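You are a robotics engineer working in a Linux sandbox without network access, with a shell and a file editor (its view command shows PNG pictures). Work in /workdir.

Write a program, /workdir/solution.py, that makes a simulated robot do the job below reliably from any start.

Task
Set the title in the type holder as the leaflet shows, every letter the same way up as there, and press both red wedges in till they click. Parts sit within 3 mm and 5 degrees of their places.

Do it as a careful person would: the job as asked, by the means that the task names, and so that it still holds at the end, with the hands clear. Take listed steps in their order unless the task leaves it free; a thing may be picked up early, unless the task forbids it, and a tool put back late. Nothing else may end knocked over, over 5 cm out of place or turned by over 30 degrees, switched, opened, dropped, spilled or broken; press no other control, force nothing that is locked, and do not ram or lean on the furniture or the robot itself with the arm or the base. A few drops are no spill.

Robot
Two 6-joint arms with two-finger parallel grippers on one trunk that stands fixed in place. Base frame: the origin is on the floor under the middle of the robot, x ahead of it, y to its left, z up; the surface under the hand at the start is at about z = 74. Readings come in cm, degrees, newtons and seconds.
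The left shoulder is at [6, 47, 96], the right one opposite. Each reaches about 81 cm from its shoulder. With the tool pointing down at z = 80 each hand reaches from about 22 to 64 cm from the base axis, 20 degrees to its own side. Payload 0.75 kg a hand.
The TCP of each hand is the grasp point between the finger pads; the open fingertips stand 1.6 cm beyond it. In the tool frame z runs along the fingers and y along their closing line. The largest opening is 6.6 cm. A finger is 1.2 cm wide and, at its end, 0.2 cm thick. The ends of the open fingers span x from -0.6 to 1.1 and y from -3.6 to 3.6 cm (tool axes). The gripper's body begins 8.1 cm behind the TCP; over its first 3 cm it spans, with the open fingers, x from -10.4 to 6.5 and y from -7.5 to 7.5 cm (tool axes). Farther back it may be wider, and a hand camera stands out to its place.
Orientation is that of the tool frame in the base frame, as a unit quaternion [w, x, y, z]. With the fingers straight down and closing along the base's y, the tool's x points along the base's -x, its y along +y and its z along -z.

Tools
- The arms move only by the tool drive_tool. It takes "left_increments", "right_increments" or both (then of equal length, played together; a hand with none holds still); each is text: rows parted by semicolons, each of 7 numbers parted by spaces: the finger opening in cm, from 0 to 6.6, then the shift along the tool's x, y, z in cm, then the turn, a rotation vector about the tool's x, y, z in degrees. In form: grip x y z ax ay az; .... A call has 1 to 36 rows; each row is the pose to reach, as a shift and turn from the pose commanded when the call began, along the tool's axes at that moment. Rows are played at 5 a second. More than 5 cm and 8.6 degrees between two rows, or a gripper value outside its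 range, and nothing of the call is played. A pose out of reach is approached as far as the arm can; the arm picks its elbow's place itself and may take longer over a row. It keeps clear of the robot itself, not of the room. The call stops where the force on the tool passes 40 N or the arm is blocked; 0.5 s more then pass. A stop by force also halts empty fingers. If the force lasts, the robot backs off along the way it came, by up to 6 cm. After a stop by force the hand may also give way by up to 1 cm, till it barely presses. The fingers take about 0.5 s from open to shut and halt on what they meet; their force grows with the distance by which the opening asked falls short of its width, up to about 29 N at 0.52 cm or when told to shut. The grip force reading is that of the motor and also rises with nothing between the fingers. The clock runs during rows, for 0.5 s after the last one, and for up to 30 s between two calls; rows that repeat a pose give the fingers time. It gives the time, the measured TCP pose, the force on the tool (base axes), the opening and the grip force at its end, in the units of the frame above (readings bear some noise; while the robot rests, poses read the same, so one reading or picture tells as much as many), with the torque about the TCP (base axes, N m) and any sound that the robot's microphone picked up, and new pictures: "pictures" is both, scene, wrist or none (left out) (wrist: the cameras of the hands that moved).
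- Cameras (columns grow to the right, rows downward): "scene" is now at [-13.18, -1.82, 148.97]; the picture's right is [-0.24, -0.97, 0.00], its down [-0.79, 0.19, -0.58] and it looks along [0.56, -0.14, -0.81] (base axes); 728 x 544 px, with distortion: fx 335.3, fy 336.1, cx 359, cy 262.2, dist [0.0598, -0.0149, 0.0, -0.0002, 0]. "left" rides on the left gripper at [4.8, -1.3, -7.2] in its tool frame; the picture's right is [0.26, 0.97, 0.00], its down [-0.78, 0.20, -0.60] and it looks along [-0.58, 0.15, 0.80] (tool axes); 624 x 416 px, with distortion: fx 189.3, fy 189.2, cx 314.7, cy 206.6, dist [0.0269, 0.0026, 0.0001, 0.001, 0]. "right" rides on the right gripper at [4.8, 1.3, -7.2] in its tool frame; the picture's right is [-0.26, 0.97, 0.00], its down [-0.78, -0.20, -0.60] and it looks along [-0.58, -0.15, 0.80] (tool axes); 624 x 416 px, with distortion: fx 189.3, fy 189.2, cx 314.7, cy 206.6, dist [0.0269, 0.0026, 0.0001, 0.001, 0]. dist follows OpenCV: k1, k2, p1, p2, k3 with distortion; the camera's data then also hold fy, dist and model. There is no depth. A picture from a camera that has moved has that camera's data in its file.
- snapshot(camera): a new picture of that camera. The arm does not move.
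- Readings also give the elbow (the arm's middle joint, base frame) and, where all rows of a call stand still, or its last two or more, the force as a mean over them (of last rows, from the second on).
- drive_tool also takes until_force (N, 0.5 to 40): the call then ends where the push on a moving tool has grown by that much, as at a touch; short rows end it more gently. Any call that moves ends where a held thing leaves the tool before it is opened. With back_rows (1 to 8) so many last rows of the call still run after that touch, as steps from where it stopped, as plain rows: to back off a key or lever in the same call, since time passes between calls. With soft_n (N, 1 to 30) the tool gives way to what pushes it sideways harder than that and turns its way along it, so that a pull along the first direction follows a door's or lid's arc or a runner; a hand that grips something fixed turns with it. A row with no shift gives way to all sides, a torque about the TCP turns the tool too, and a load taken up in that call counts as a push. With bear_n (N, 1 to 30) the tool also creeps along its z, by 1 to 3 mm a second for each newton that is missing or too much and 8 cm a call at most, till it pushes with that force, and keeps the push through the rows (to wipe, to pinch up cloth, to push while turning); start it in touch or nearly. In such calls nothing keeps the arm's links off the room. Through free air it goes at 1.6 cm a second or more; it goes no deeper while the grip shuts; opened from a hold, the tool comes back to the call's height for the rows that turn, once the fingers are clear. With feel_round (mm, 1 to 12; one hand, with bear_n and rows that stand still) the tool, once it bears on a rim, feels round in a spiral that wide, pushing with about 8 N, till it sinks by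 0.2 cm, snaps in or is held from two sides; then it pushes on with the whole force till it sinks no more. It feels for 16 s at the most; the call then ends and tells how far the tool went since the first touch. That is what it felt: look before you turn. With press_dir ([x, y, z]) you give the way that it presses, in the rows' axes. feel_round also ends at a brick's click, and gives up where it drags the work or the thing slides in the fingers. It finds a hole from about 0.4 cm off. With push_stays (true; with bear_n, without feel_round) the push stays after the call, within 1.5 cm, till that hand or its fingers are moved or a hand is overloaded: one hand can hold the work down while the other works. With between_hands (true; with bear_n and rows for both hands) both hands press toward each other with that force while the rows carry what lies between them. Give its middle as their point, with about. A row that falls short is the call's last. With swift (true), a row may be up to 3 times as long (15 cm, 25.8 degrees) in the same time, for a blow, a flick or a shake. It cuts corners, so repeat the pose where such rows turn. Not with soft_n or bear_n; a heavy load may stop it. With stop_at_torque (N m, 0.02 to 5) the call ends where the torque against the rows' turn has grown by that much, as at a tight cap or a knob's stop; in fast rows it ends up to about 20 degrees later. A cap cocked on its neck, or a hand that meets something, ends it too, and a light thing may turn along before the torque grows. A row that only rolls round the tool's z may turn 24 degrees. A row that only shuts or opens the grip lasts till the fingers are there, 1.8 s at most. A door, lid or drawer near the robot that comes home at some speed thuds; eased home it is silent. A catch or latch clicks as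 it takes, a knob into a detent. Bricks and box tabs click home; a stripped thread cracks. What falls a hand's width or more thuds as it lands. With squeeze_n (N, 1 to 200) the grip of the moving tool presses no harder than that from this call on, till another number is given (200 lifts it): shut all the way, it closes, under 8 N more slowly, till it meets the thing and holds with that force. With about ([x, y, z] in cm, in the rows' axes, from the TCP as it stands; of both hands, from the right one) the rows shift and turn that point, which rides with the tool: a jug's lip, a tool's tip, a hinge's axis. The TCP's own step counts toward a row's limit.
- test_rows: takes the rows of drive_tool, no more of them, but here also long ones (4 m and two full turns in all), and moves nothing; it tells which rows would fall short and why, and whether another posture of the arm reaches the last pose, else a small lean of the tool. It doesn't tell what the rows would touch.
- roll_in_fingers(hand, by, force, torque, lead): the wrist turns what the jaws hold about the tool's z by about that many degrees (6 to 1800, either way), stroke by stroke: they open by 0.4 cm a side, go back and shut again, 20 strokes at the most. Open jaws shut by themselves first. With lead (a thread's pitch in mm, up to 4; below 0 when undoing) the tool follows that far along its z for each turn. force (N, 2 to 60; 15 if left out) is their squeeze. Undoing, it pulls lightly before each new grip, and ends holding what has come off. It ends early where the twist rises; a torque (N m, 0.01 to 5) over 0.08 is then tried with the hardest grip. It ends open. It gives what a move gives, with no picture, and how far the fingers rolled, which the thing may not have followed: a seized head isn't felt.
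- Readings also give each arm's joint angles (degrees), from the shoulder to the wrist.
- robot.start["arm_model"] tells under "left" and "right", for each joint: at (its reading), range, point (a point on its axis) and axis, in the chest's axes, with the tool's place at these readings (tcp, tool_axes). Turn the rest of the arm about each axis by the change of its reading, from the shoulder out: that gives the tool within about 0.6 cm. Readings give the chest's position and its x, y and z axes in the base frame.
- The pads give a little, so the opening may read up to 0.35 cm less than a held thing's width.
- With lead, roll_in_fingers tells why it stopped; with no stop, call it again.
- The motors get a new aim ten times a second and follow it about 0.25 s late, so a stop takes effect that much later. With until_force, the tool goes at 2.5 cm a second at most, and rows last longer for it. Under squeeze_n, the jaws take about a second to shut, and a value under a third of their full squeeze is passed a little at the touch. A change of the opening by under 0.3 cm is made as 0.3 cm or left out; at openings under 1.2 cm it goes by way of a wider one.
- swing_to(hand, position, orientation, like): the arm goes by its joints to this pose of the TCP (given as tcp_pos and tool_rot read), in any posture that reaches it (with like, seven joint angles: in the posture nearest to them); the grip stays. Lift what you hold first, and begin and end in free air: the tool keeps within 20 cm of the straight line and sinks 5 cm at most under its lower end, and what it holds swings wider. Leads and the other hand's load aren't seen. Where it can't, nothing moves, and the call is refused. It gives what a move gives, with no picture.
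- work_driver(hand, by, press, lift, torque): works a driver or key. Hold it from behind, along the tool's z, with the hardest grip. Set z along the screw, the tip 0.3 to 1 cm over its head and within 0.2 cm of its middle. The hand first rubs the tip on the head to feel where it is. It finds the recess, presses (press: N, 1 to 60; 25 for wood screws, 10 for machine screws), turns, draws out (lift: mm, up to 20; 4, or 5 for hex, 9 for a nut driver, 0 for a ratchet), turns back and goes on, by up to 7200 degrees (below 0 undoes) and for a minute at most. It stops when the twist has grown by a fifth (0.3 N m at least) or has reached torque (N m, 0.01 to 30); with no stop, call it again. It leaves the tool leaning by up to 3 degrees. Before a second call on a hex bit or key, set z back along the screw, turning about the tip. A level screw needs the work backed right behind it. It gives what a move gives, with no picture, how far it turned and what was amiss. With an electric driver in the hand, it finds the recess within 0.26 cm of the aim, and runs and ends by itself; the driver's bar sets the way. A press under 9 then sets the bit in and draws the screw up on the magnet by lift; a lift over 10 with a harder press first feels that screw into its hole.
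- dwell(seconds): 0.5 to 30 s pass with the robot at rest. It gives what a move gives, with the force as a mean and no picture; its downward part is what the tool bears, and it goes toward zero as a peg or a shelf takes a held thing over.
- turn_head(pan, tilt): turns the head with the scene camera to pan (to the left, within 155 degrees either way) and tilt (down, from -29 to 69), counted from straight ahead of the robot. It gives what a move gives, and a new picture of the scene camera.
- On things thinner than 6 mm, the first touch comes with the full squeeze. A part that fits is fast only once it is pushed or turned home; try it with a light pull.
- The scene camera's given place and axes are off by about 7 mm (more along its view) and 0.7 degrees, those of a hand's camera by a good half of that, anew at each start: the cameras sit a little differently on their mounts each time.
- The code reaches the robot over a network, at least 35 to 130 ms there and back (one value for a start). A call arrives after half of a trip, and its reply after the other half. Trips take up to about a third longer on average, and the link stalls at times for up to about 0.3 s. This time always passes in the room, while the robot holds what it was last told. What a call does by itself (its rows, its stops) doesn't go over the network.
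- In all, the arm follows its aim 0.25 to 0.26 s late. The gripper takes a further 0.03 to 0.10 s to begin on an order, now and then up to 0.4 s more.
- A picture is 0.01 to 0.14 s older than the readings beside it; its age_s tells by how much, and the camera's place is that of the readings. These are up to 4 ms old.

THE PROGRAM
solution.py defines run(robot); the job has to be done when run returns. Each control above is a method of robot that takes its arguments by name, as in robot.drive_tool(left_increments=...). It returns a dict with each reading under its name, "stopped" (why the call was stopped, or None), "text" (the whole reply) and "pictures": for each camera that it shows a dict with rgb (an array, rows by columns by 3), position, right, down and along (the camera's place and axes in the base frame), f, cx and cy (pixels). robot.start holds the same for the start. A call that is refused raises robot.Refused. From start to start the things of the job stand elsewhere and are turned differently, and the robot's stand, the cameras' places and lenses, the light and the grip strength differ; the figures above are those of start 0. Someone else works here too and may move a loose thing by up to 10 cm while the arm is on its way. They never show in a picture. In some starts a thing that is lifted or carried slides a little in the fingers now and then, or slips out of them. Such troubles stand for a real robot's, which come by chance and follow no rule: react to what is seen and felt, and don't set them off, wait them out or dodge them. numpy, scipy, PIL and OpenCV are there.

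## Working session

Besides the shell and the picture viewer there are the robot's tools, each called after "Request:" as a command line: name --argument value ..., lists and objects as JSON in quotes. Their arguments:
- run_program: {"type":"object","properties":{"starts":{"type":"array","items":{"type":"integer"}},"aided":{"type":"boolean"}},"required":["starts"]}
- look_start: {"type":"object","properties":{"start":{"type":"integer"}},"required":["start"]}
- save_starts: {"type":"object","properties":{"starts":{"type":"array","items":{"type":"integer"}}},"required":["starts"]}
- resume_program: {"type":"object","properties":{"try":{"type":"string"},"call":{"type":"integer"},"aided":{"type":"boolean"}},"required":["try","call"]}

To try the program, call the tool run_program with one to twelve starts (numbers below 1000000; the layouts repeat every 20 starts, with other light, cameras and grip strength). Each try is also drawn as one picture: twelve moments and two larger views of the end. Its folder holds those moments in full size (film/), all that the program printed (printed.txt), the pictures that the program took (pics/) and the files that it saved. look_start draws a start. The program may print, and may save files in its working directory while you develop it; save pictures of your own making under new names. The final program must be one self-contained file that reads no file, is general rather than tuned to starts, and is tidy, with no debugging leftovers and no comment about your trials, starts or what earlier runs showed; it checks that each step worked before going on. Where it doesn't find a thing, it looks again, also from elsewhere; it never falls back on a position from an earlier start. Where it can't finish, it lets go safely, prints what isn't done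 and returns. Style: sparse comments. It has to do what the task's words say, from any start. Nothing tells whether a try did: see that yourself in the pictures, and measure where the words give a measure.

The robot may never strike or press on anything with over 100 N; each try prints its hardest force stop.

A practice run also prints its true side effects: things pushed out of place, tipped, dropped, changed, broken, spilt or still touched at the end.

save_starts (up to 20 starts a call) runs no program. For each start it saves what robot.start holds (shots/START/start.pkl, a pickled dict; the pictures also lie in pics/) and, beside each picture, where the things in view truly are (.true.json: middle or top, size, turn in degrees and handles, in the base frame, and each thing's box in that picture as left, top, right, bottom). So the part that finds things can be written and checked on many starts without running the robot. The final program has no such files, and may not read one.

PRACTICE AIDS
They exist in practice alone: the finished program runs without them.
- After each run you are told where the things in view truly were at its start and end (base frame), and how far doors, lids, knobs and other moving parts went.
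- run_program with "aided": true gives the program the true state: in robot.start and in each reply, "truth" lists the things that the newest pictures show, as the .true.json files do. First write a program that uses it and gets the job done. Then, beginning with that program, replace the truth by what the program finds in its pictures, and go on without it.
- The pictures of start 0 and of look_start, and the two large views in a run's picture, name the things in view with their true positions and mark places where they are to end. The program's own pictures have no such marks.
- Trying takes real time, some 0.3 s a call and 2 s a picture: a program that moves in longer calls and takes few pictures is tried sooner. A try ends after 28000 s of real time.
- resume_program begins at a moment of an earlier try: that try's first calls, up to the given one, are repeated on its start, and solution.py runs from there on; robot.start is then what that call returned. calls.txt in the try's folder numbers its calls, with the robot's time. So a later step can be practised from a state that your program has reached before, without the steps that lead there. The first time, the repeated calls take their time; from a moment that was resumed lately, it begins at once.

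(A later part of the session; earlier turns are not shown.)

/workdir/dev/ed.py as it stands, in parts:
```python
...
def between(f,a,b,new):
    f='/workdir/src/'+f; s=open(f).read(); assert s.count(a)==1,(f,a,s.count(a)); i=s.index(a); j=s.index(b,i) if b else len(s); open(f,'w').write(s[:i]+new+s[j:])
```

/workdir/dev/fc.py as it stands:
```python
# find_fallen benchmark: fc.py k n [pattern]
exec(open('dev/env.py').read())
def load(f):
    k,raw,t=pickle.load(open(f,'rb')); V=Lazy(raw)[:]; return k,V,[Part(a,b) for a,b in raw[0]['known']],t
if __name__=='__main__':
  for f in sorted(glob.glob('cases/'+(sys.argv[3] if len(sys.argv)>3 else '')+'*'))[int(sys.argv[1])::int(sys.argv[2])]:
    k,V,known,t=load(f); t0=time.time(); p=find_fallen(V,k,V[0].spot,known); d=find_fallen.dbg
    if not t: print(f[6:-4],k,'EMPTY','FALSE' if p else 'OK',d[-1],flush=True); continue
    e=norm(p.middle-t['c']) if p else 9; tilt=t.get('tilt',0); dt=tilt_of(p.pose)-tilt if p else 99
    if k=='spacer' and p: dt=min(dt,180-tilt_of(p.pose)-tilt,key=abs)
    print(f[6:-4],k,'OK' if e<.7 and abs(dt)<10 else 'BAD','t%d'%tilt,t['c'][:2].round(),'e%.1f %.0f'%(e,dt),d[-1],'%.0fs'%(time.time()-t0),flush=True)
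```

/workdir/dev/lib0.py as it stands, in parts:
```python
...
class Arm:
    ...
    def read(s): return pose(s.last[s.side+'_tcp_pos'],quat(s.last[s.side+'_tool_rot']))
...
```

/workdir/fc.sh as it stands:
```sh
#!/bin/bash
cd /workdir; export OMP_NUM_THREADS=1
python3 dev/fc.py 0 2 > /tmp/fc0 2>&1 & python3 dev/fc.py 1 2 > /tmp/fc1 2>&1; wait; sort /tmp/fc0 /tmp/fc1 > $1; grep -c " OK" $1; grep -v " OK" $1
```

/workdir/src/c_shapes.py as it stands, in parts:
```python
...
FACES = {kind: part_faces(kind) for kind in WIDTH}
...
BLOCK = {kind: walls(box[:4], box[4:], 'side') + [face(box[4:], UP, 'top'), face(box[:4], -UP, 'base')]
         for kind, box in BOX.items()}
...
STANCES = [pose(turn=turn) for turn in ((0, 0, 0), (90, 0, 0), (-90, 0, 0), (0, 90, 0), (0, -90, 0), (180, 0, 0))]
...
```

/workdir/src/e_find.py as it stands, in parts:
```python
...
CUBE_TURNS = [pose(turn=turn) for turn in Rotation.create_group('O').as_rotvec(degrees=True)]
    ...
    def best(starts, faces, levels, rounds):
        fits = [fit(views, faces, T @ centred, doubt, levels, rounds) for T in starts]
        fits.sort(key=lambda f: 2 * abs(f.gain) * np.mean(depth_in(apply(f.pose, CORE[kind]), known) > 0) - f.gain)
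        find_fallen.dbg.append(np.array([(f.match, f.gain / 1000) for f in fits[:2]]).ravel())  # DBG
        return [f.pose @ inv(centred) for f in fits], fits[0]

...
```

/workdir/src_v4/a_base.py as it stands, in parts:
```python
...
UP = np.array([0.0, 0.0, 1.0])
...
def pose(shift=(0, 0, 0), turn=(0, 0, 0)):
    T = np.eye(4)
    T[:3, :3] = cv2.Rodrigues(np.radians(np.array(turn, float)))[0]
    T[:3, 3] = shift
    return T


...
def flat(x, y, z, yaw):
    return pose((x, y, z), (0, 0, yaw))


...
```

```bash
cd /workdir && cat src/b_vision.py; grep -v " OK" /tmp/base.txt
```

```text
# ---------------------------------------------------------------- pictures

def blur(a, sigma):
    return cv2.GaussianBlur(a, (0, 0), sigma).reshape(a.shape[0], a.shape[1], -1)


def slope(a, axis):
    return cv2.Sobel(a, -1, 1 - axis, axis).reshape(a.shape) / 8


class View:
    """An undistorted picture; free marks the pixels that show the scene, slack is how far the camera may be off."""
    slack = 0.001

    def __init__(self, picture, gains=1):
        self.K = np.array([[picture['f'], 0, picture['cx']],
                           [0, picture.get('fy', picture['f']), picture['cy']], [0, 0, 1.0]])
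        h, w = picture['rgb'].shape[:2]
        dist = np.array(picture.get('dist', np.zeros(5)), float)
        u, v = cv2.initUndistortRectifyMap(self.K, dist, None, self.K, (w, h), cv2.CV_32FC1)
        self.img = cv2.remap((picture['rgb'] * gains).astype(np.float32), u, v, cv2.INTER_CUBIC,
                             borderMode=cv2.BORDER_REPLICATE).clip(0, 255)
        self.free = ((u > 1) & (v > 1) & (u < w - 2) & (v < h - 2)).astype(np.uint8)
        self.grain = np.median(np.square(blur(self.img, 0.7) - blur(self.img, 2.5)).sum(2))
        self.backdrop, self.behind = np.zeros((h, w, 3), np.float32), np.zeros((h, w), np.float32)
        self.camera = frame(picture['position'], [picture['right'], picture['down'], picture['along']])

    def project(self, points):
        return points[:, :2] / points[:, 2:].clip(0.3) * self.K[[0, 1], [0, 1]] + self.K[:2, 2]

    def outline(self, X, points):
        uv = self.project(apply(X, points))
        return uv[cv2.convexHull(uv.astype(np.float32), returnPoints=False)[:, 0]]

    def without(self, solids, margin=2):
        """This view with some convex solids, given by their corners, blanked out."""
        view = copy.copy(self)
        view.free = self.free.copy()
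        for corners in solids:
            polygon = [np.round(self.outline(inv(self.camera), corners)).astype(np.int32)]
            cv2.fillPoly(view.free, polygon, 0)
            cv2.polylines(view.free, polygon, True, 0, 2 * margin + 1)
        return view

    def rectify(self, plane, half, step):
        """The plane z = 0 of a frame seen from above (rows along x), and where it is visible."""
        x, y = np.meshgrid(*(np.arange(-round(h / step), round(h / step) + 1) * step for h in half), indexing='ij')
        points = apply(inv(self.camera) @ plane, np.c_[x.ravel(), y.ravel(), 0 * x.ravel()])
        uv = self.project(points).reshape(*x.shape, 2).astype(np.float32)
        seen = cv2.remap(self.free, uv, None, cv2.INTER_NEAREST) * (points[:, 2] > 0.5).reshape(x.shape)
        return cv2.remap(self.img, uv, None, cv2.INTER_LINEAR), seen.astype(np.float32)


def in_front(polygon, near=0.6):
    if polygon[:, 2].min() >= near:
        return polygon
    kept = []
    for a, b in zip(polygon, np.roll(polygon, -1, 0)):
        if a[2] >= near:
            kept.append(a)
        if (a[2] - near) * (b[2] - near) < 0:
            kept.append(a + (b - a) * (near - a[2]) / (b[2] - a[2]))
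    return np.array(kept)


class Patch:
    """A window of a view at 1/k size, band-passed so that only edges count."""
    FINE = 4

    def __init__(self, view, corners, k):
        self.view, self.k = view, k
        uv = view.project(apply(inv(view.camera), corners))
        self.low, high = (np.clip(p, 0, view.free.shape[::-1]).astype(int)
                          for p in (uv.min(0) - 6 * k - 2, uv.max(0) + 6 * k + 2))
        self.w, self.h = w, h = (high - self.low) // k
        self.empty = min(w, h) < 6
        if self.empty:
            return
        self.window = np.s_[self.low[1]:self.low[1] + h * k, self.low[0]:self.low[0] + w * k]
        self.raw, self.backdrop, mask = (self.shrink(a[self.window]) for a in (view.img, view.backdrop, view.free))
        self.behind = cv2.resize(view.behind[self.window], (w * self.FINE, h * self.FINE))
        self.mask = (mask > 0.99).astype(np.float32)[..., None]
        self.inner = cv2.erode(self.mask, np.ones((3, 3), np.uint8)) > 0
        self.shares = [blur(self.mask, sigma) + 1e-6 for sigma in (0.7, 2.5)]
        self.edges, self.weight = self.band(self.raw - self.backdrop), np.ones((h, w), np.float32)
        self.cell = (np.arange(h * self.FINE) // self.FINE * w)[:, None] + np.arange(w * self.FINE) // self.FINE
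        u, v = (np.float32((low + k * (np.arange(n * self.FINE) + 0.5) / self.FINE - 0.5 - view.K[i, 2]) / view.K[i, i])
                for i, (low, n) in enumerate(zip(self.low, (w, h))))
        self.fine_rays = u, v[:, None], 1
        self.rays = np.dstack([self.shrink(a) for a in np.broadcast_arrays(*self.fine_rays)])

    def shrink(self, a):
        return cv2.resize(np.float32(a), (self.w, self.h), interpolation=cv2.INTER_AREA)

    def band(self, a):
        a = a * self.mask
        return blur(a, 0.7) / self.shares[0] - blur(a, 2.5) / self.shares[1]

    def power(self, a, sigma):
        return blur(np.square(a).sum(2, keepdims=True) * self.mask, sigma)[..., 0]

    def draw(self, faces, X):
        """A fine picture of a shape: its shades, numbered from 1, and its inverse depth."""
        labels, table, shades = np.zeros(self.cell.shape, np.uint8), np.zeros((4, 256), np.float32), {None: 0, 'dark': 1}
        eye = inv(X)[:3, 3]
        for n, (corners, normal, shade) in enumerate(faces, 1):
            polygon = in_front(apply(X, corners)) if (eye - corners[0]) @ normal > 0 else []
            if len(polygon) > 2:
                uv = (self.view.project(polygon) - self.low + 0.5) / self.k * self.FINE - 0.5
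                cv2.fillPoly(labels, [np.round(uv * 16).astype(np.int32)], n, 8, 4)
                normal = X[:3, :3] @ normal
                table[:, n] = *normal / (normal @ polygon[0]), shades.setdefault(shade, len(shades))
        nearness = sum(cv2.LUT(labels, row) * ray for row, ray in zip(table, self.fine_rays))
        return cv2.LUT(labels, np.uint8(table[3])), nearness.clip(0, 1)

    def cover(self, shades):
        """How much of each pixel each shade takes."""
        count = int(shades.max()) + 1
        cover = np.bincount((self.cell * count + shades).ravel(), minlength=self.w * self.h * count)
        return blur(np.float32(cover).reshape(self.h, self.w, -1) / self.FINE ** 2, 0.8 / self.k)

    def compare(self, faces, T):
        """Draws the shape in the colours that suit best.

        Returns the normal equations for a better pose, and the sums that tell how well the edges agree.
        """
        if self.empty:
            return np.zeros((6, 7)), np.zeros(4)
        X = inv(self.view.camera) @ T
        shades, nearness = self.draw(faces, X)
        hidden = (shades > 0) & (nearness < 0.99 * self.behind)
        cover = self.cover(shades * ~hidden)[..., 1:]
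        nearness = cv2.dilate(nearness[2::self.FINE, 2::self.FINE], np.ones((5, 5), np.uint8))
        basis = self.band(cover) if cover.size else cover
        use = self.inner & (nearness > 1e-3) & (np.abs(basis) > 0.02).any(2)
        if use.sum() < 20:
            return np.zeros((6, 7)), np.zeros(4)
        a, grain = basis[use], self.view.grain / self.k
        covered = self.band(cover.sum(2, keepdims=True) * self.backdrop)
        for _ in range(2):
            weighted = a.T * self.weight[use]
            solver = np.linalg.solve(weighted @ a + 0.01 * np.eye(a.shape[1]), weighted)
            colours = np.float32(solver @ (self.edges + covered)[use])
            drawn = basis @ colours - covered
            rest = self.edges - drawn
            energy = self.power(slope(drawn, 0), 1.5) + self.power(slope(drawn, 1), 1.5) + 2 + grain
            self.weight = 1 / (1 + self.power(rest, 1.5) / energy)
        moving = cv2.dilate(self.shrink(hidden), np.ones((3, 3), np.uint8))[..., None] == 0
        rays, near = self.rays[use], nearness[use][:, None]
        points, J = apply(inv(X), rays / near), 0
        for i in (0, 1):
            change = slope(cover, i) * moving
            change = self.band(change @ colours - change.sum(2, keepdims=True) * self.backdrop)
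            flow = (X[i, :3] - rays[:, i, None] * X[2, :3]) * near * self.view.K[i, i] / self.k
            J = J - change[use][:, :, None] * np.c_[flow, np.radians(np.cross(points, flow))][:, None]
        J = J.reshape(len(a), -1)
        J = (J - a @ (solver @ J)).reshape(-1, 6)
        weighted = J.T * np.repeat((self.weight / energy)[use], 3) * 0.015
        Patch.last = (self, drawn, rest, use, energy)  # DBG
        before, after = (np.log(self.power(e, 1) + 20 + 2 * grain).sum() for e in (self.edges, rest))
        seen, drawn = (b[use].ravel() / np.repeat(np.sqrt(energy[use]), 3) for b in (self.edges, drawn))
        outlines = np.abs([a[:, 0], a[:, 1:].sum(1)]).sum()
        sums = seen @ drawn, seen @ seen - (grain / energy[use]).sum(), drawn @ drawn, before - after - 1.4 * outlines
        return weighted @ np.c_[J, rest[use].ravel()], np.array(sums)


def with_scenery(view, things, middle):
    """The view round a point, with known things, as (faces, pose), drawn in as a backdrop. The first is grey."""
    patch = Patch(view, middle + 5.5 * np.array(list(itertools.product((-1, 1), (-1, 1), (-0.4, 0.5)))), 1)
    view = copy.copy(view)
    view.backdrop, view.behind, view.free = view.img * 0, view.behind * 0, view.free * 0
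    if patch.empty:
        return view
    shades, behind = patch.draw(things[0][0], inv(view.camera) @ things[0][1])
    shades, greys = shades.astype(int), int(shades.max()) + 1
    for faces, T in things[1:]:
        own, nearness = patch.draw(faces, inv(view.camera) @ T)
        shades, behind = np.where(nearness > behind, own + shades.max(), shades), np.maximum(nearness, behind)
    cover = patch.cover(shades)
    foreign = (cover[..., 1:greys].sum(2) > 0.5) & (tone(patch.raw)[..., 1] > 0.6)
    weight = usable = patch.mask.ravel() * ~foreign.ravel()
    a, seen = cover.reshape(len(weight), -1), patch.raw.reshape(-1, 3)
    for _ in range(5):
        weighted = a.T * weight
        colours = np.linalg.solve(weighted @ a + 0.01 * np.eye(a.shape[1]), weighted @ seen + 0.01 * seen.mean(0))
        weight = usable / (1 + np.square(seen - a @ colours).sum(1) / 300)
    view.backdrop[patch.window], view.behind[patch.window] = cover @ colours, patch.shrink(behind)
    view.free[patch.window] = patch.mask[..., 0]
    return view


# info: inverse covariance of the pose; match: correlation of the edges; gain: how much of the pictures is explained
Fit = collections.namedtuple('Fit', 'pose info match gain')


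def fit(views, faces, T, doubt, levels=(2, 1), rounds=10):
    """Moves a shape from pose T (covariance doubt, in its own axes) till its drawing matches the pictures."""
    corners = np.vstack([f[0] for f in faces])
    start, trust, shifts = T, inv(doubt), np.zeros((len(views), 3))
    ties = np.array([np.eye(3) / view.slack ** 2 for view in views])
    for k in levels:
        patches = [Patch(view, apply(T, corners + shift), k) for view, shift in zip(views, shifts)]
        last = np.zeros(6)
        for _ in range(rounds):
            terms = [patch.compare(faces, T @ pose(shift)) for patch, shift in zip(patches, shifts)]
            equations, sums = map(np.array, zip(*terms))
            both, seen, drawn, gain = sums.sum(0)
            # Each view's own shift is solved for and taken out of the equations.
            own = np.linalg.solve(equations[:, :3, :3] + ties, equations[:, :3] - ties @ shifts[..., None] * np.eye(7)[6])
            equations = (equations - equations[..., :3] @ own).sum(0)
            info, pull = equations[:, :6], equations[:, 6] + trust @ untwist(inv(T) @ start)
            step = np.linalg.solve(info + trust + 0.015 * spread(1, 1, 1, 0.14, 0.14, 0.14), pull)
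            last = step + 0.6 * last * (last @ pull > 0)
            T, moves = T @ twist(last), own @ np.r_[-step, 1]
            shifts += moves
            if step @ pull < 1e-5 * drawn and norm(moves) < 0.02:
                break
    return Fit(T, info, both / np.sqrt(max(seen, drawn) * drawn + 1e-9), gain * k * k)


def correlate(image, seen, template):
    """Normalised correlation over the visible pixels, lowered where few are visible."""
    def slide(a, b):
        return cv2.matchTemplate(np.ascontiguousarray(a, np.float32), np.ascontiguousarray(b, np.float32), cv2.TM_CCORR)
    ones = np.ones(template.shape[:2])
    n = slide(seen, ones) + 1e-3
    both = image_var = template_var = 0
    for a, t in zip(np.moveaxis(image, 2, 0), np.moveaxis(template, 2, 0)):
        a_sum, t_sum = slide(a * seen, ones), slide(seen, t)
        both = both + slide(a * seen, t) - a_sum * t_sum / n
        image_var = image_var + slide(a * a * seen, ones) - a_sum ** 2 / n
        template_var = template_var + slide(seen, t * t) - t_sum ** 2 / n
    return both / np.sqrt((image_var + 1e-3 * n + 1) * (template_var + 1e-3 * n + 1)) * (n / ones.size) ** 0.25


def tone(img):
    """Log brightness and warmth."""
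    r, g, b = np.moveaxis(np.log(img + 8), -1, 0)
    return np.stack([g, 2 * (r - b)], -1)


018_start19_02 spacer EMPTY FALSE [0.69 1.12 0.69 1.12]
018_start2_00 wedge BAD t93 [  0. -31.] e0.8 5 [0.41 0.58 0.4  0.58] 6s
022_start83_05 C BAD t143 [2. 2.] e0.2 -54 [0.83 6.27 0.83 6.27] 7s
022_start85_07 T BAD t27 [2. 5.] e0.2 127 [0.42 2.87 0.43 2.87] 7s
022_start85_10 T BAD t28 [2. 5.] e0.5 71 [0.29 2.08 0.31 2.01] 7s
022_start87_11 wedge BAD t93 [14.  8.] e1.4 8 [0.7  0.6  0.67 0.55] 4s
024_start89_03 E EMPTY FALSE [0.61 1.64 0.58 1.46]
024_start89_04 E EMPTY FALSE [0.59 3.69 0.57 3.69]
024_start89_05 E EMPTY FALSE [0.74 2.12 0.64 1.93]
024_start94_08 E BAD t29 [-2. -1.] e9.0 99 [0.16 0.94 0.15 0.91] 7s
024_start94_09 E BAD t29 [-2. -1.] e9.0 99 [0.25 1.09 0.16 0.98] 7s
024_start95_15 M BAD t33 [-0. -5.] e1.1 87 [0.18 2.25 0.2  2.12] 8s
```

```bash
cd /workdir && cat > /tmp/e1.py <<'EOF'
exec(open('/workdir/dev/ed.py').read())
between('e_find.py' if False else 'src/e_find.py', "    turns = [flat(0, 0, 0, yaw) @ pose(turn=tilt)", "    if kind == 'spacer' and T[2, 2] < 0:", '''    def polish(poses, middles):
        poses += [middle @ flat(0, 0, 0, yaw) for middle in middles for yaw in range(0, 360, 30)]
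        poses += [middle @ pose(turn=(0, tilt, 0)) @ flat(0, 0, 0, yaw)
                  for middle in middles for tilt in (-30, 30) for yaw in range(0, 360, 90)]
        poses = best(best(poses, FACES[kind], (2,), 6)[0][:10], FACES[kind], (2,), 10)[0]
        poses = best([poses[0] @ turn for turn in CUBE_TURNS] + poses[1:4], FACES[kind], (2,), 6)[0]
        return best(poses[:4], FACES[kind], (2, 1), 8)

    turns = [flat(0, 0, 0, yaw) @ pose(turn=tilt) @ stance for stance in STANCES[:4:2] + STANCES[3:4]
             for tilt in ((0, 0, 0), (35, 0, 0), (0, 35, 0)) for yaw in range(0, 360 if any(tilt) else 180, 30)]
    middles = [pose(middle - drop * UP) for middle in middles for drop in (0, 0.8)]
    blocks = best([middle @ turn for middle in middles for turn in turns], BLOCK[kind], (3,), 4)[0]
    block = best(blocks[:12], BLOCK[kind], (2,), 10)[0][0]
    poses, found = polish([block @ turn for turn in CUBE_TURNS], middles)
    if found.match < 0.55 and found.gain > 600:
        beside = [middle @ pose((x, y, 0)) for middle in middles[:2] for x in (-0.5, 0.5) for y in (-0.5, 0.5)]
        poses, found = polish(poses, beside)
    T = poses[0]
''')
EOF
cat dev/ed.py; cp src/e_find.py /tmp/e_find.bak
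```

```text
def sub(f,a,b,n=1):
    f='/workdir/src/'+f; s=open(f).read(); assert s.count(a)>=1,(f,a); assert n==0 or s.count(a)==n,(f,a,s.count(a)); open(f,'w').write(s.replace(a,b))
def between(f,a,b,new):
    f='/workdir/src/'+f; s=open(f).read(); assert s.count(a)==1,(f,a,s.count(a)); i=s.index(a); j=s.index(b,i) if b else len(s); open(f,'w').write(s[:i]+new+s[j:])
```

```bash
cd /workdir && sed -i "s/'e_find.py' if False else 'src\/e_find.py'/'e_find.py'/" /tmp/e1.py && python3 /tmp/e1.py && ./build.sh && head -20 dev/env.py && export OMP_NUM_THREADS=1 && (python3 dev/fc.py 0 1 024_start94_0 & python3 dev/fc.py 0 1 024_start95_15; python3 dev/fc.py 0 1 022_start85_07; python3 dev/fc.py 0 1 022_start85_10; wait)
```

```text
import sys,glob
sys.path.insert(0,'/workdir/dev')
for _f in sorted(glob.glob('/workdir/src/[a-y]_*.py')): exec(compile(open(_f).read(),_f,'exec'))
def say(*a): print(*a)
def grid(ims,cols):
    h=max(i.shape[0] for i in ims); w=max(i.shape[1] for i in ims)
    ims=[cv2.copyMakeBorder(np.ascontiguousarray(i),0,h-i.shape[0],0,w-i.shape[1],cv2.BORDER_CONSTANT) for i in ims]
    while len(ims)%cols: ims.append(ims[0]*0)
    return np.vstack([np.hstack(ims[i:i+cols]) for i in range(0,len(ims),cols)])
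def bgr(a,sc=1,gain=1): return cv2.resize((a*gain).clip(0,255).astype(np.uint8)[...,::-1],None,fx=sc,fy=sc,interpolation=cv2.INTER_CUBIC)
class Lazy:
    def __init__(s,raw): s.raw=raw; s.tags=[r['tag'] for r in raw]; s.c={}
    def __len__(s): return len(s.raw)
    def __getitem__(self,i):
        if isinstance(i,slice): return [self[j] for j in range(len(self))[i][:8]]
        if i in self.c: return self.c[i]
        s=self.raw[i]; v=View(s['reply']['pictures'][s['side']],s.get('gains',1)); v.__dict__.update(s); v.whole=v.free.copy()
        if s['side']!='scene':
            v.gap=s['reply'][s['side']+'_finger_gap']
            v=v.without([apply(v.tool,p) for p in both_fingers([FINGER[0],np.vstack([FINGER[0][4:],FINGER[1],FINGER_ROOT])],v.gap)])
024_start94_00 C OK t0 [ 0. -1.] e0.1 2 [0.7  4.58 0.7  4.57] 14s
024_start95_15 M OK t33 [-0. -5.] e0.1 0 [0.76 8.47 0.75 8.46] 20s
024_start94_01 K OK t29 [2. 2.] e0.0 -3 [0.68 5.08 0.67 5.06] 9s
022_start85_07 T OK t27 [2. 5.] e0.0 -1 [0.7  3.41 0.43 2.87] 9s
022_start85_10 T OK t28 [2. 5.] e0.2 -1 [0.64 4.28 0.64 4.24] 8s
024_start94_02 K OK t18 [2. 1.] e0.1 -1 [0.53 4.22 0.53 4.21] 18s
024_start94_03 E OK t138 [-2.  2.] e0.1 -2 [0.85 5.47 0.85 5.36] 9s
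024_start94_04 E OK t180 [-13.   4.] e0.1 -6 [0.63 1.01 0.64 1.  ] 8s
024_start94_05 E OK t180 [-11.  -0.] e0.1 -2 [0.69 1.82 0.67 1.79] 8s
024_start94_06 E OK t90 [-11.  -0.] e0.3 -1 [0.63 2.09 0.59 1.93] 8s
024_start94_07 E OK t90 [-16.  -0.] e0.4 -0 [0.69 2.12 0.69 1.81] 8s
024_start94_08 E OK t29 [-2. -1.] e0.1 1 [0.66 5.99 0.54 2.96] 17s
024_start94_09 E OK t29 [-2. -1.] e0.1 0 [0.6  6.11 0.61 6.08] 17s
```

```bash
cd /workdir && (nohup ./fc.sh /tmp/new.txt > /tmp/fcout 2>&1 &) ; cat src/a_base.py src/c_shapes.py
```

```text
"""Sets the cover title in the type holder and locks both rows with the red wedges.

Units are cm and degrees. Poses are 4 x 4 matrices, twists are (shift, rotation vector).
"""
import os, pickle, time, traceback  # DBG
import collections
import copy
import itertools

import cv2
import numpy as np
from scipy import ndimage
from scipy.spatial.transform import Rotation

inv = np.linalg.inv
norm = np.linalg.norm
UP = np.array([0.0, 0.0, 1.0])
np.set_printoptions(suppress=True, linewidth=200, precision=2); cv2.setNumThreads(1)  # DBG
def say(*a): print(*a, file=open('log.txt', 'a'))  # DBG
SHOTS = []  # DBG


# ---------------------------------------------------------------- geometry

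def pose(shift=(0, 0, 0), turn=(0, 0, 0)):
    T = np.eye(4)
    T[:3, :3] = cv2.Rodrigues(np.radians(np.array(turn, float)))[0]
    T[:3, 3] = shift
    return T


def frame(origin, axes):
    T = pose(origin)
    T[:3, :3] = Rotation.from_matrix(np.array(axes, float).T).as_matrix()
    return T


def twist(v):
    return pose(v[:3], v[3:])


def untwist(T):
    return np.r_[T[:3, 3], Rotation.from_matrix(T[:3, :3]).as_rotvec(degrees=True)]


def adjoint(T):
    A = np.zeros((6, 6))
    A[:3, :3] = A[3:, 3:] = T[:3, :3]
    A[:3, 3:] = np.radians(np.cross(T[:3, 3], T[:3, :3].T).T)
    return A


def apply(T, points):
    return np.asarray(points, float) @ T[:3, :3].T + T[:3, 3]


def flat(x, y, z, yaw):
    return pose((x, y, z), (0, 0, yaw))


def yaw_of(T):
    return np.degrees(np.arctan2(T[1, 0] - T[0, 1], T[0, 0] + T[1, 1]))


def tilt_of(T):
    return np.degrees(np.arccos(np.clip(T[2, 2], -1, 1)))


def lifted(T, height):
    return pose((0, 0, height)) @ T


def spread(*sigmas):
    return np.diag(np.square(np.array(sigmas, float)))


def doubt_in(T, axes, *sigmas):
    """Covariance of pose T, from standard deviations along and about the axes of another frame."""
    A = adjoint(inv(T) @ axes)
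    return A @ spread(*sigmas) @ A.T


def ease(rows):
    """Fractions of a move with a soft start and end, none longer than 1 / rows."""
    s = np.linspace(0, 1, int(np.ceil(1.4 * rows + 1e-3)) + 1)[1:]
    return s - 0.06 * np.sin(2 * np.pi * s)


def hand_pose(position, yaw, lean):
    """Fingers down, closing along y at yaw 0; the wrist leans toward +x by lean."""
    return pose(position, (0, 0, yaw)) @ pose(turn=(0, 180 + lean, 0))


class Chain:
    """Nominal kinematics of one arm, over its six real joints."""
    JOINTS = [0, 1, 3, 4, 5, 6]

    def __init__(self, start, side):
        model = start['arm_model'][side]
        chest = np.array(start['chest position'], float)
        self.zero, self.limits, points, axes = (
            np.array(model[key], float)[self.JOINTS] for key in ('at', 'range', 'point', 'axis'))
        self.limits[2, 0] = 19  # the elbow is never stretched
        self.points = points + chest
        self.axes = axes / norm(axes, axis=1, keepdims=True)
        self.tool = frame(model['tcp'] + chest, model['tool_axes'])
        self.bones = norm(np.diff(self.points[[1, 2, 4]], axis=0), axis=1)
        self.wrist_in_tool = apply(inv(self.tool), self.points[4])
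        self.hand_length = norm(self.wrist_in_tool)
        self.bias = self.zero[:3] - self.arm_angles(self.tool)
        self.forearm = frame((0, 0, 0), [*self.axes[3:5], np.cross(*self.axes[3:5])])[:3, :3]

    def forward(self, q):
        """Tool pose and the Jacobian in base axes."""
        T, axes, points = np.eye(4), [], []
        for axis, point, angle in zip(self.axes, self.points, q - self.zero):
            axes.append(T[:3, :3] @ axis)
            points.append(T[:3, :3] @ point + T[:3, 3])
            step = pose(turn=axis * angle)
            step[:3, 3] = point - step[:3, :3] @ point
            T = T @ step
        T = T @ self.tool
        return T, np.vstack([np.radians(np.cross(axes, T[:3, 3] - np.array(points))).T, np.transpose(axes)])

    def within_limits(self, q):
        return self.forward(np.clip(q, self.limits[:, 0] + 0.3, self.limits[:, 1] - 0.3))[0]

    def leeway(self, q):
        return min(*(q - self.limits[:, 0]), *(self.limits[:, 1] - q))

    def wrist(self, T):
        return apply(T, self.wrist_in_tool) - self.points[1]

    def arm_angles(self, T):
        x, y, z = out = self.wrist(T)
        (a, b), reach = self.bones, norm(out)
        upper, lower = np.arccos(np.clip((reach ** 2 + np.array([1, -1]) * (a * a - b * b)) / (2 * reach * self.bones), -1, 1))
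        return np.degrees([np.arctan2(y, x) * self.axes[0, 2], np.arctan2(np.hypot(x, y), z) - upper, upper + lower])

    def inverse(self, T, near=None):
        """Joint angles for a pose, with the wrist bent down or else as near as can be to the given ones."""
        q = self.arm_angles(T) + self.bias
        turns = q - self.zero[:3]
        arm = pose(turn=self.axes[0] * turns[0]) @ pose(turn=self.axes[1] * turns[1:].sum())
        R = (arm.T @ T @ inv(self.tool) @ pose(turn=self.axes[4] * self.zero[4]))[:3, :3]
        R = self.forearm.T @ R @ self.forearm
        wrist = np.degrees([np.arctan2(R[1, 0], -R[2, 0]), np.arccos(np.clip(R[0, 0], -1, 1)), np.arctan2(R[0, 1], R[0, 2])])
        q = np.r_[q, wrist + self.zero[3:] * [1, 0, 1]]
        if near is None:
            return (q + 180) % 360 - 180
        flipped = q * [1, 1, 1, 1, -1, 1] + [0, 0, 0, 180, 0, 180]
        return near + min(((option - near + 180) % 360 - 180 for option in (q, flipped)), key=norm)

    def levers(self, q):
        """Torque of a weight at the tool about each joint, on a 30 cm scale."""
        return -np.degrees(self.forward(q)[1][2]) / 30


# ---------------------------------------------------------------- shapes

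def face(corners, outward, shade):
    corners = np.array(corners, float)
    normal = np.cross(corners, np.roll(corners, -1, 0)).sum(0)
    return corners, normal / norm(normal) * np.sign(normal @ outward), shade


def rect(x0, x1, y0, y1, z):
    return np.array([[x0, y0, z], [x1, y0, z], [x1, y1, z], [x0, y1, z]], float)


def slab(x, y, z):
    return rect(-x, x, -y, y, z)


def walls(low, high, shade, outward=1, shaded=True):
    """The faces between two outlines."""
    turning = np.sign(np.cross(low, np.roll(low, -1, 0)).sum(0)[2])
    return [face([low[i - 1], low[i], high[i], high[i - 1]], outward * turning * np.cross(low[i] - low[i - 1], UP),
                 (shade, i * shaded)) for i in range(len(low))]


# The holder's frame lies on the table under its middle; x points to the handle, y to the wedges.
FLOOR, RIM, ROW_X, ROW_HALF, END = 0.92, 2.0, 2.19, 1.31, 6.385


def holder_faces():
    lip, wide, long = 0.12, 4.49, 7.5
    faces = walls(slab(4.76, 9, 0), slab(4.76, 9, FLOOR), 'out') + [face(slab(4.76, 9, FLOOR), UP, 'plate')]
    ring = np.radians(np.arange(0, 360, 36))
    faces += [face(np.c_[x + 0.39 * np.cos(ring), y + 0.39 * np.sin(ring), 0 * ring + FLOOR + 0.18], UP, 'screw')
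              for x in (-3.6, 3.6) for y in (-8.29, 8.29)]
    for x in (-ROW_X, ROW_X):
        bottom = slab(ROW_HALF, END, FLOOR) + [x, 0, 0]
        faces += [face(bottom, UP, 'floor')] + walls(bottom, bottom + [0, 0, RIM - lip - FLOOR], 'in', -1)
    faces += walls(slab(wide, long, FLOOR), slab(wide, long, RIM), 'out')
    for s in (-1, 1):
        faces.append(face([(-wide, s * END, RIM - lip), (wide, s * END, RIM - lip),
                           (wide, s * (END + lip), RIM), (-wide, s * (END + lip), RIM)], UP, ('end lip', s)))
    for s in (-1, 1):
        for x in (s * ROW_HALF - ROW_X, s * ROW_HALF + ROW_X):
            faces.append(face([(x, -END, RIM - lip), (x, END, RIM - lip),
                               (x + s * lip, END, RIM), (x + s * lip, -END, RIM)], UP, ('side lip', s)))
    faces.append(face(slab(ROW_X - ROW_HALF - lip, END, RIM), UP, 'top'))
    for s in (-1, 1):
        faces.append(face(rect(s * (ROW_X + ROW_HALF + lip), s * wide, -END, END, RIM), UP, 'top'))
        faces.append(face(rect(-wide, wide, s * (END + lip), s * long, RIM), UP, 'top'))
    return faces


HOLDER = holder_faces()


def holder_height(x, y):
    in_row = (np.abs(np.abs(x) - ROW_X) < ROW_HALF) & (np.abs(y) < END)
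    walled = (np.abs(x) < 4.49) & (np.abs(y) < 7.5) & ~in_row | (x > 4) & (x < 11.5) & (np.abs(y) < 1)
    return np.where(walled, RIM, FLOOR * ((np.abs(x) < 4.76) & (np.abs(y) < 9)))


# Convex pieces of a finger in tool axes, with y counted outward from the pad.
TIP = np.array([0.32, 0, 1.6])
FINGER = [np.array([(-0.17, 0.01, 1.6), (0.81, 0.01, 1.6), (-0.17, 0.19, 1.6), (0.81, 0.19, 1.6),
                    (-2.69, 0.72, -5.4), (-2.59, 0.72, -5.8), (-2.29, 0.72, -6.0), (-2.69, 1.5, -5.4),
                    (2.02, 1.86, -4.3), (2.02, 2.75, -4.3)]),
          np.array([(1.67 + 1.07 * np.cos(a), y, 1.07 * np.sin(a) - 5.01)
                    for a in np.radians([80, 55, 30, 5, -20, -45, -70, 180]) for y in (1.86, 2.65)])]
FINGER_ROOT = np.array([(x, y, z) for x, inner in ((-1.8, 0.7), (2.2, 1.3)) for y in (inner, 3.2) for z in (-5.6, -8)])

# Outermost points of the gripper's body and of the housing on its back.
HAND = np.array([(x, y, z) for x in (-3, 3) for y in (-7.5, 0, 7.5) for z in (-8.1, -12)]
                + [(x, y, z) for x, z in ((-10.4, -9.6), (-9, -13), (-6.5, -8.6), (6.5, -8.1)) for y in (-2.2, 2.2)])


def both_fingers(pieces, gap):
    return [(piece + [0, gap / 2, 0]) * [1, s, 1] for piece in pieces for s in (-1, 1)]


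# A part's frame lies under its middle and has the holder's axes when the part is set the right way up.
WIDTH = {'P': 1.7, 'O': 2.2, 'C': 2.0, 'K': 1.9, 'E': 1.6, 'T': 1.8, 'M': 2.4, 'spacer': 1.3, 'wedge': 1.4}
LETTERS = 'POCKETM'
HEIGHT = {**dict.fromkeys(LETTERS, 2.3), 'spacer': 1.9, 'wedge': 3.3}
SYMMETRIC = ('O', 'spacer', 'wedge')
DEPTH, SHOULDER, HEAD, GALLEY = 2.5, 2.02, (2.17, 1.17), (10.5, 6.0, 0.8)


def arc(x, y, rx, ry, first, last):
    t = np.radians(np.linspace(first, last, abs(last - first) // 22 + 2))
    return np.c_[x + rx * np.sin(t), y + ry * np.cos(t)]


def ribbon(line, cap):
    line = np.array(line, float)
    along = np.diff(line, axis=0)
    along /= norm(along, axis=1, keepdims=True)
    line[0] -= cap * along[0]
    line[-1] += cap * along[-1]
    side = (np.vstack([along[:1], along]) + np.vstack([along, along[-1:]]))[:, ::-1] * [1, -1]
    side *= 0.33 / (side ** 2).sum(1, keepdims=True)
    return np.vstack([line + side, (line - side)[::-1]])


def glyph(kind):
    """Outlines of the strokes; x is up and y the reading direction, so they look mirrored from above."""
    a, b, r = WIDTH[kind] / 2 - 0.27, 0.77, 0.445
    stem, top = [(-b, -a), (b, -a)], [(b, -a), (b, a)]
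    strokes = {'P': [stem, [(b, -a), *arc(b - r, a - r, r, r, 90, -90), (b - 2 * r, -a)]],
               'O': [arc(0, 0, b, a, 0, 360)],
               'C': [arc(0, 0, b, a, 45, 315)],
               'K': [stem, [(-0.15, -a), (b, a)], [(0.03, 0.3 - a), (-b, a)]],
               'E': [stem, top, [(-b, -a), (-b, a)], [(0, -a), (0, a - 0.09)]],
               'T': [top, [(b, 0), (-b, 0)]],
               'M': [stem, [(-b, a), (b, a)], [(b, -a), (-0.4, 0)], [(b, a), (-0.4, 0)]]}[kind]
    return [ribbon(line, 0 if kind == 'O' else 0.13) for line in strokes]


def part_faces(kind):
    x, y, top = DEPTH / 2, WIDTH[kind] / 2, HEIGHT[kind]
    base = [face(slab(x, 0.34 if kind == 'wedge' else y, 0), -UP, 'base')]
    if kind == 'spacer':
        return base + walls(slab(x, y, 0), slab(x, y, top), 'side') + [face(slab(x, y, top), UP, 'top')]
    if kind == 'wedge':
        hx, hy = HEAD[0] / 2, HEAD[1] / 2
        crown = slab(hx - 0.125, hy - 0.125, top)
        return (base + walls(slab(x, 0.34, 0), slab(x, y, 0.53), 'taper') + walls(slab(x, y, 0.53), slab(x, y, 1.3), 'side')
                + [face(slab(x, y, 1.3), UP, 'step')] + walls(slab(hx, hy, 1.3), slab(hx, hy, top - 0.125), 'head')
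                + walls(slab(hx, hy, top - 0.125), crown, 'bevel') + [face(crown, UP, 'top')])
    strokes = [[np.c_[line, np.full(len(line), z)] for z in (SHOULDER, top)] for line in glyph(kind)]
    faces = [face(slab(x, y, SHOULDER), UP, 'rim'), face(slab(x - 0.05, y - 0.05, SHOULDER), UP, 'dark')]
    faces += [wall for low, high in strokes for wall in walls(low, high, 'flank', shaded=False)]
    return faces + base + walls(slab(x, y, 0), slab(x, y, SHOULDER), 'side') + [face(high, UP, 'glyph') for _, high in strokes]


FACES = {kind: part_faces(kind) for kind in WIDTH}
BOX = {kind: np.vstack([slab(DEPTH / 2, WIDTH[kind] / 2, z) for z in (0, HEIGHT[kind])]) for kind in WIDTH}
CORE = {kind: np.array(list(itertools.product(*np.linspace(box.min(0) + 0.35, box.max(0) - 0.35, 4).T)))
        for kind, box in BOX.items()}
BLOCK = {kind: walls(box[:4], box[4:], 'side') + [face(box[4:], UP, 'top'), face(box[:4], -UP, 'base')]
         for kind, box in BOX.items()}

# The ways a part can rest: upright, on one of its four sides, on its head.
STANCES = [pose(turn=turn) for turn in ((0, 0, 0), (90, 0, 0), (-90, 0, 0), (0, 90, 0), (0, -90, 0), (180, 0, 0))]


class Part:
    """score and gain are those of its fit; sure: it was seen from above to be upright and of its kind."""

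    def __init__(self, kind, T, score=0.0, gain=0.0, sure=False):
        self.kind, self.pose, self.score, self.gain, self.sure = kind, T, score, gain, sure
        self.corners = apply(T, BOX[kind])
        self.middle = self.corners.mean(0)
        self.stance = max(STANCES, key=lambda stance: stance[2, :3] @ T[2, :3])
        self.upright = tilt_of(T) < 8

    def __repr__(self): return '%s(%.1f %.1f %.2f %.0f%s q%.2f/%.0f%s)' % (self.kind, *self.middle[:2], self.corners[:, 2].min(), yaw_of(self.pose @ inv(self.stance)), '' if self.upright else ' up%s' % self.pose[2, :3], self.score, self.gain, '!' * int(self.sure))  # DBG

    def apart(self, point):
        return norm(self.middle[:2] - point[:2])

    def on_holder(self):
        return abs(self.middle[0]) < 5.2 and abs(self.middle[1]) < 9.5


def resting(kind, stance, x, y, z, yaw):
    """Pose of a part that rests at height z with its middle over x, y."""
    corners = apply(stance, BOX[kind])
    return flat(x, y, z, yaw) @ pose(-np.r_[corners.mean(0)[:2], corners[:, 2].min()]) @ stance
```

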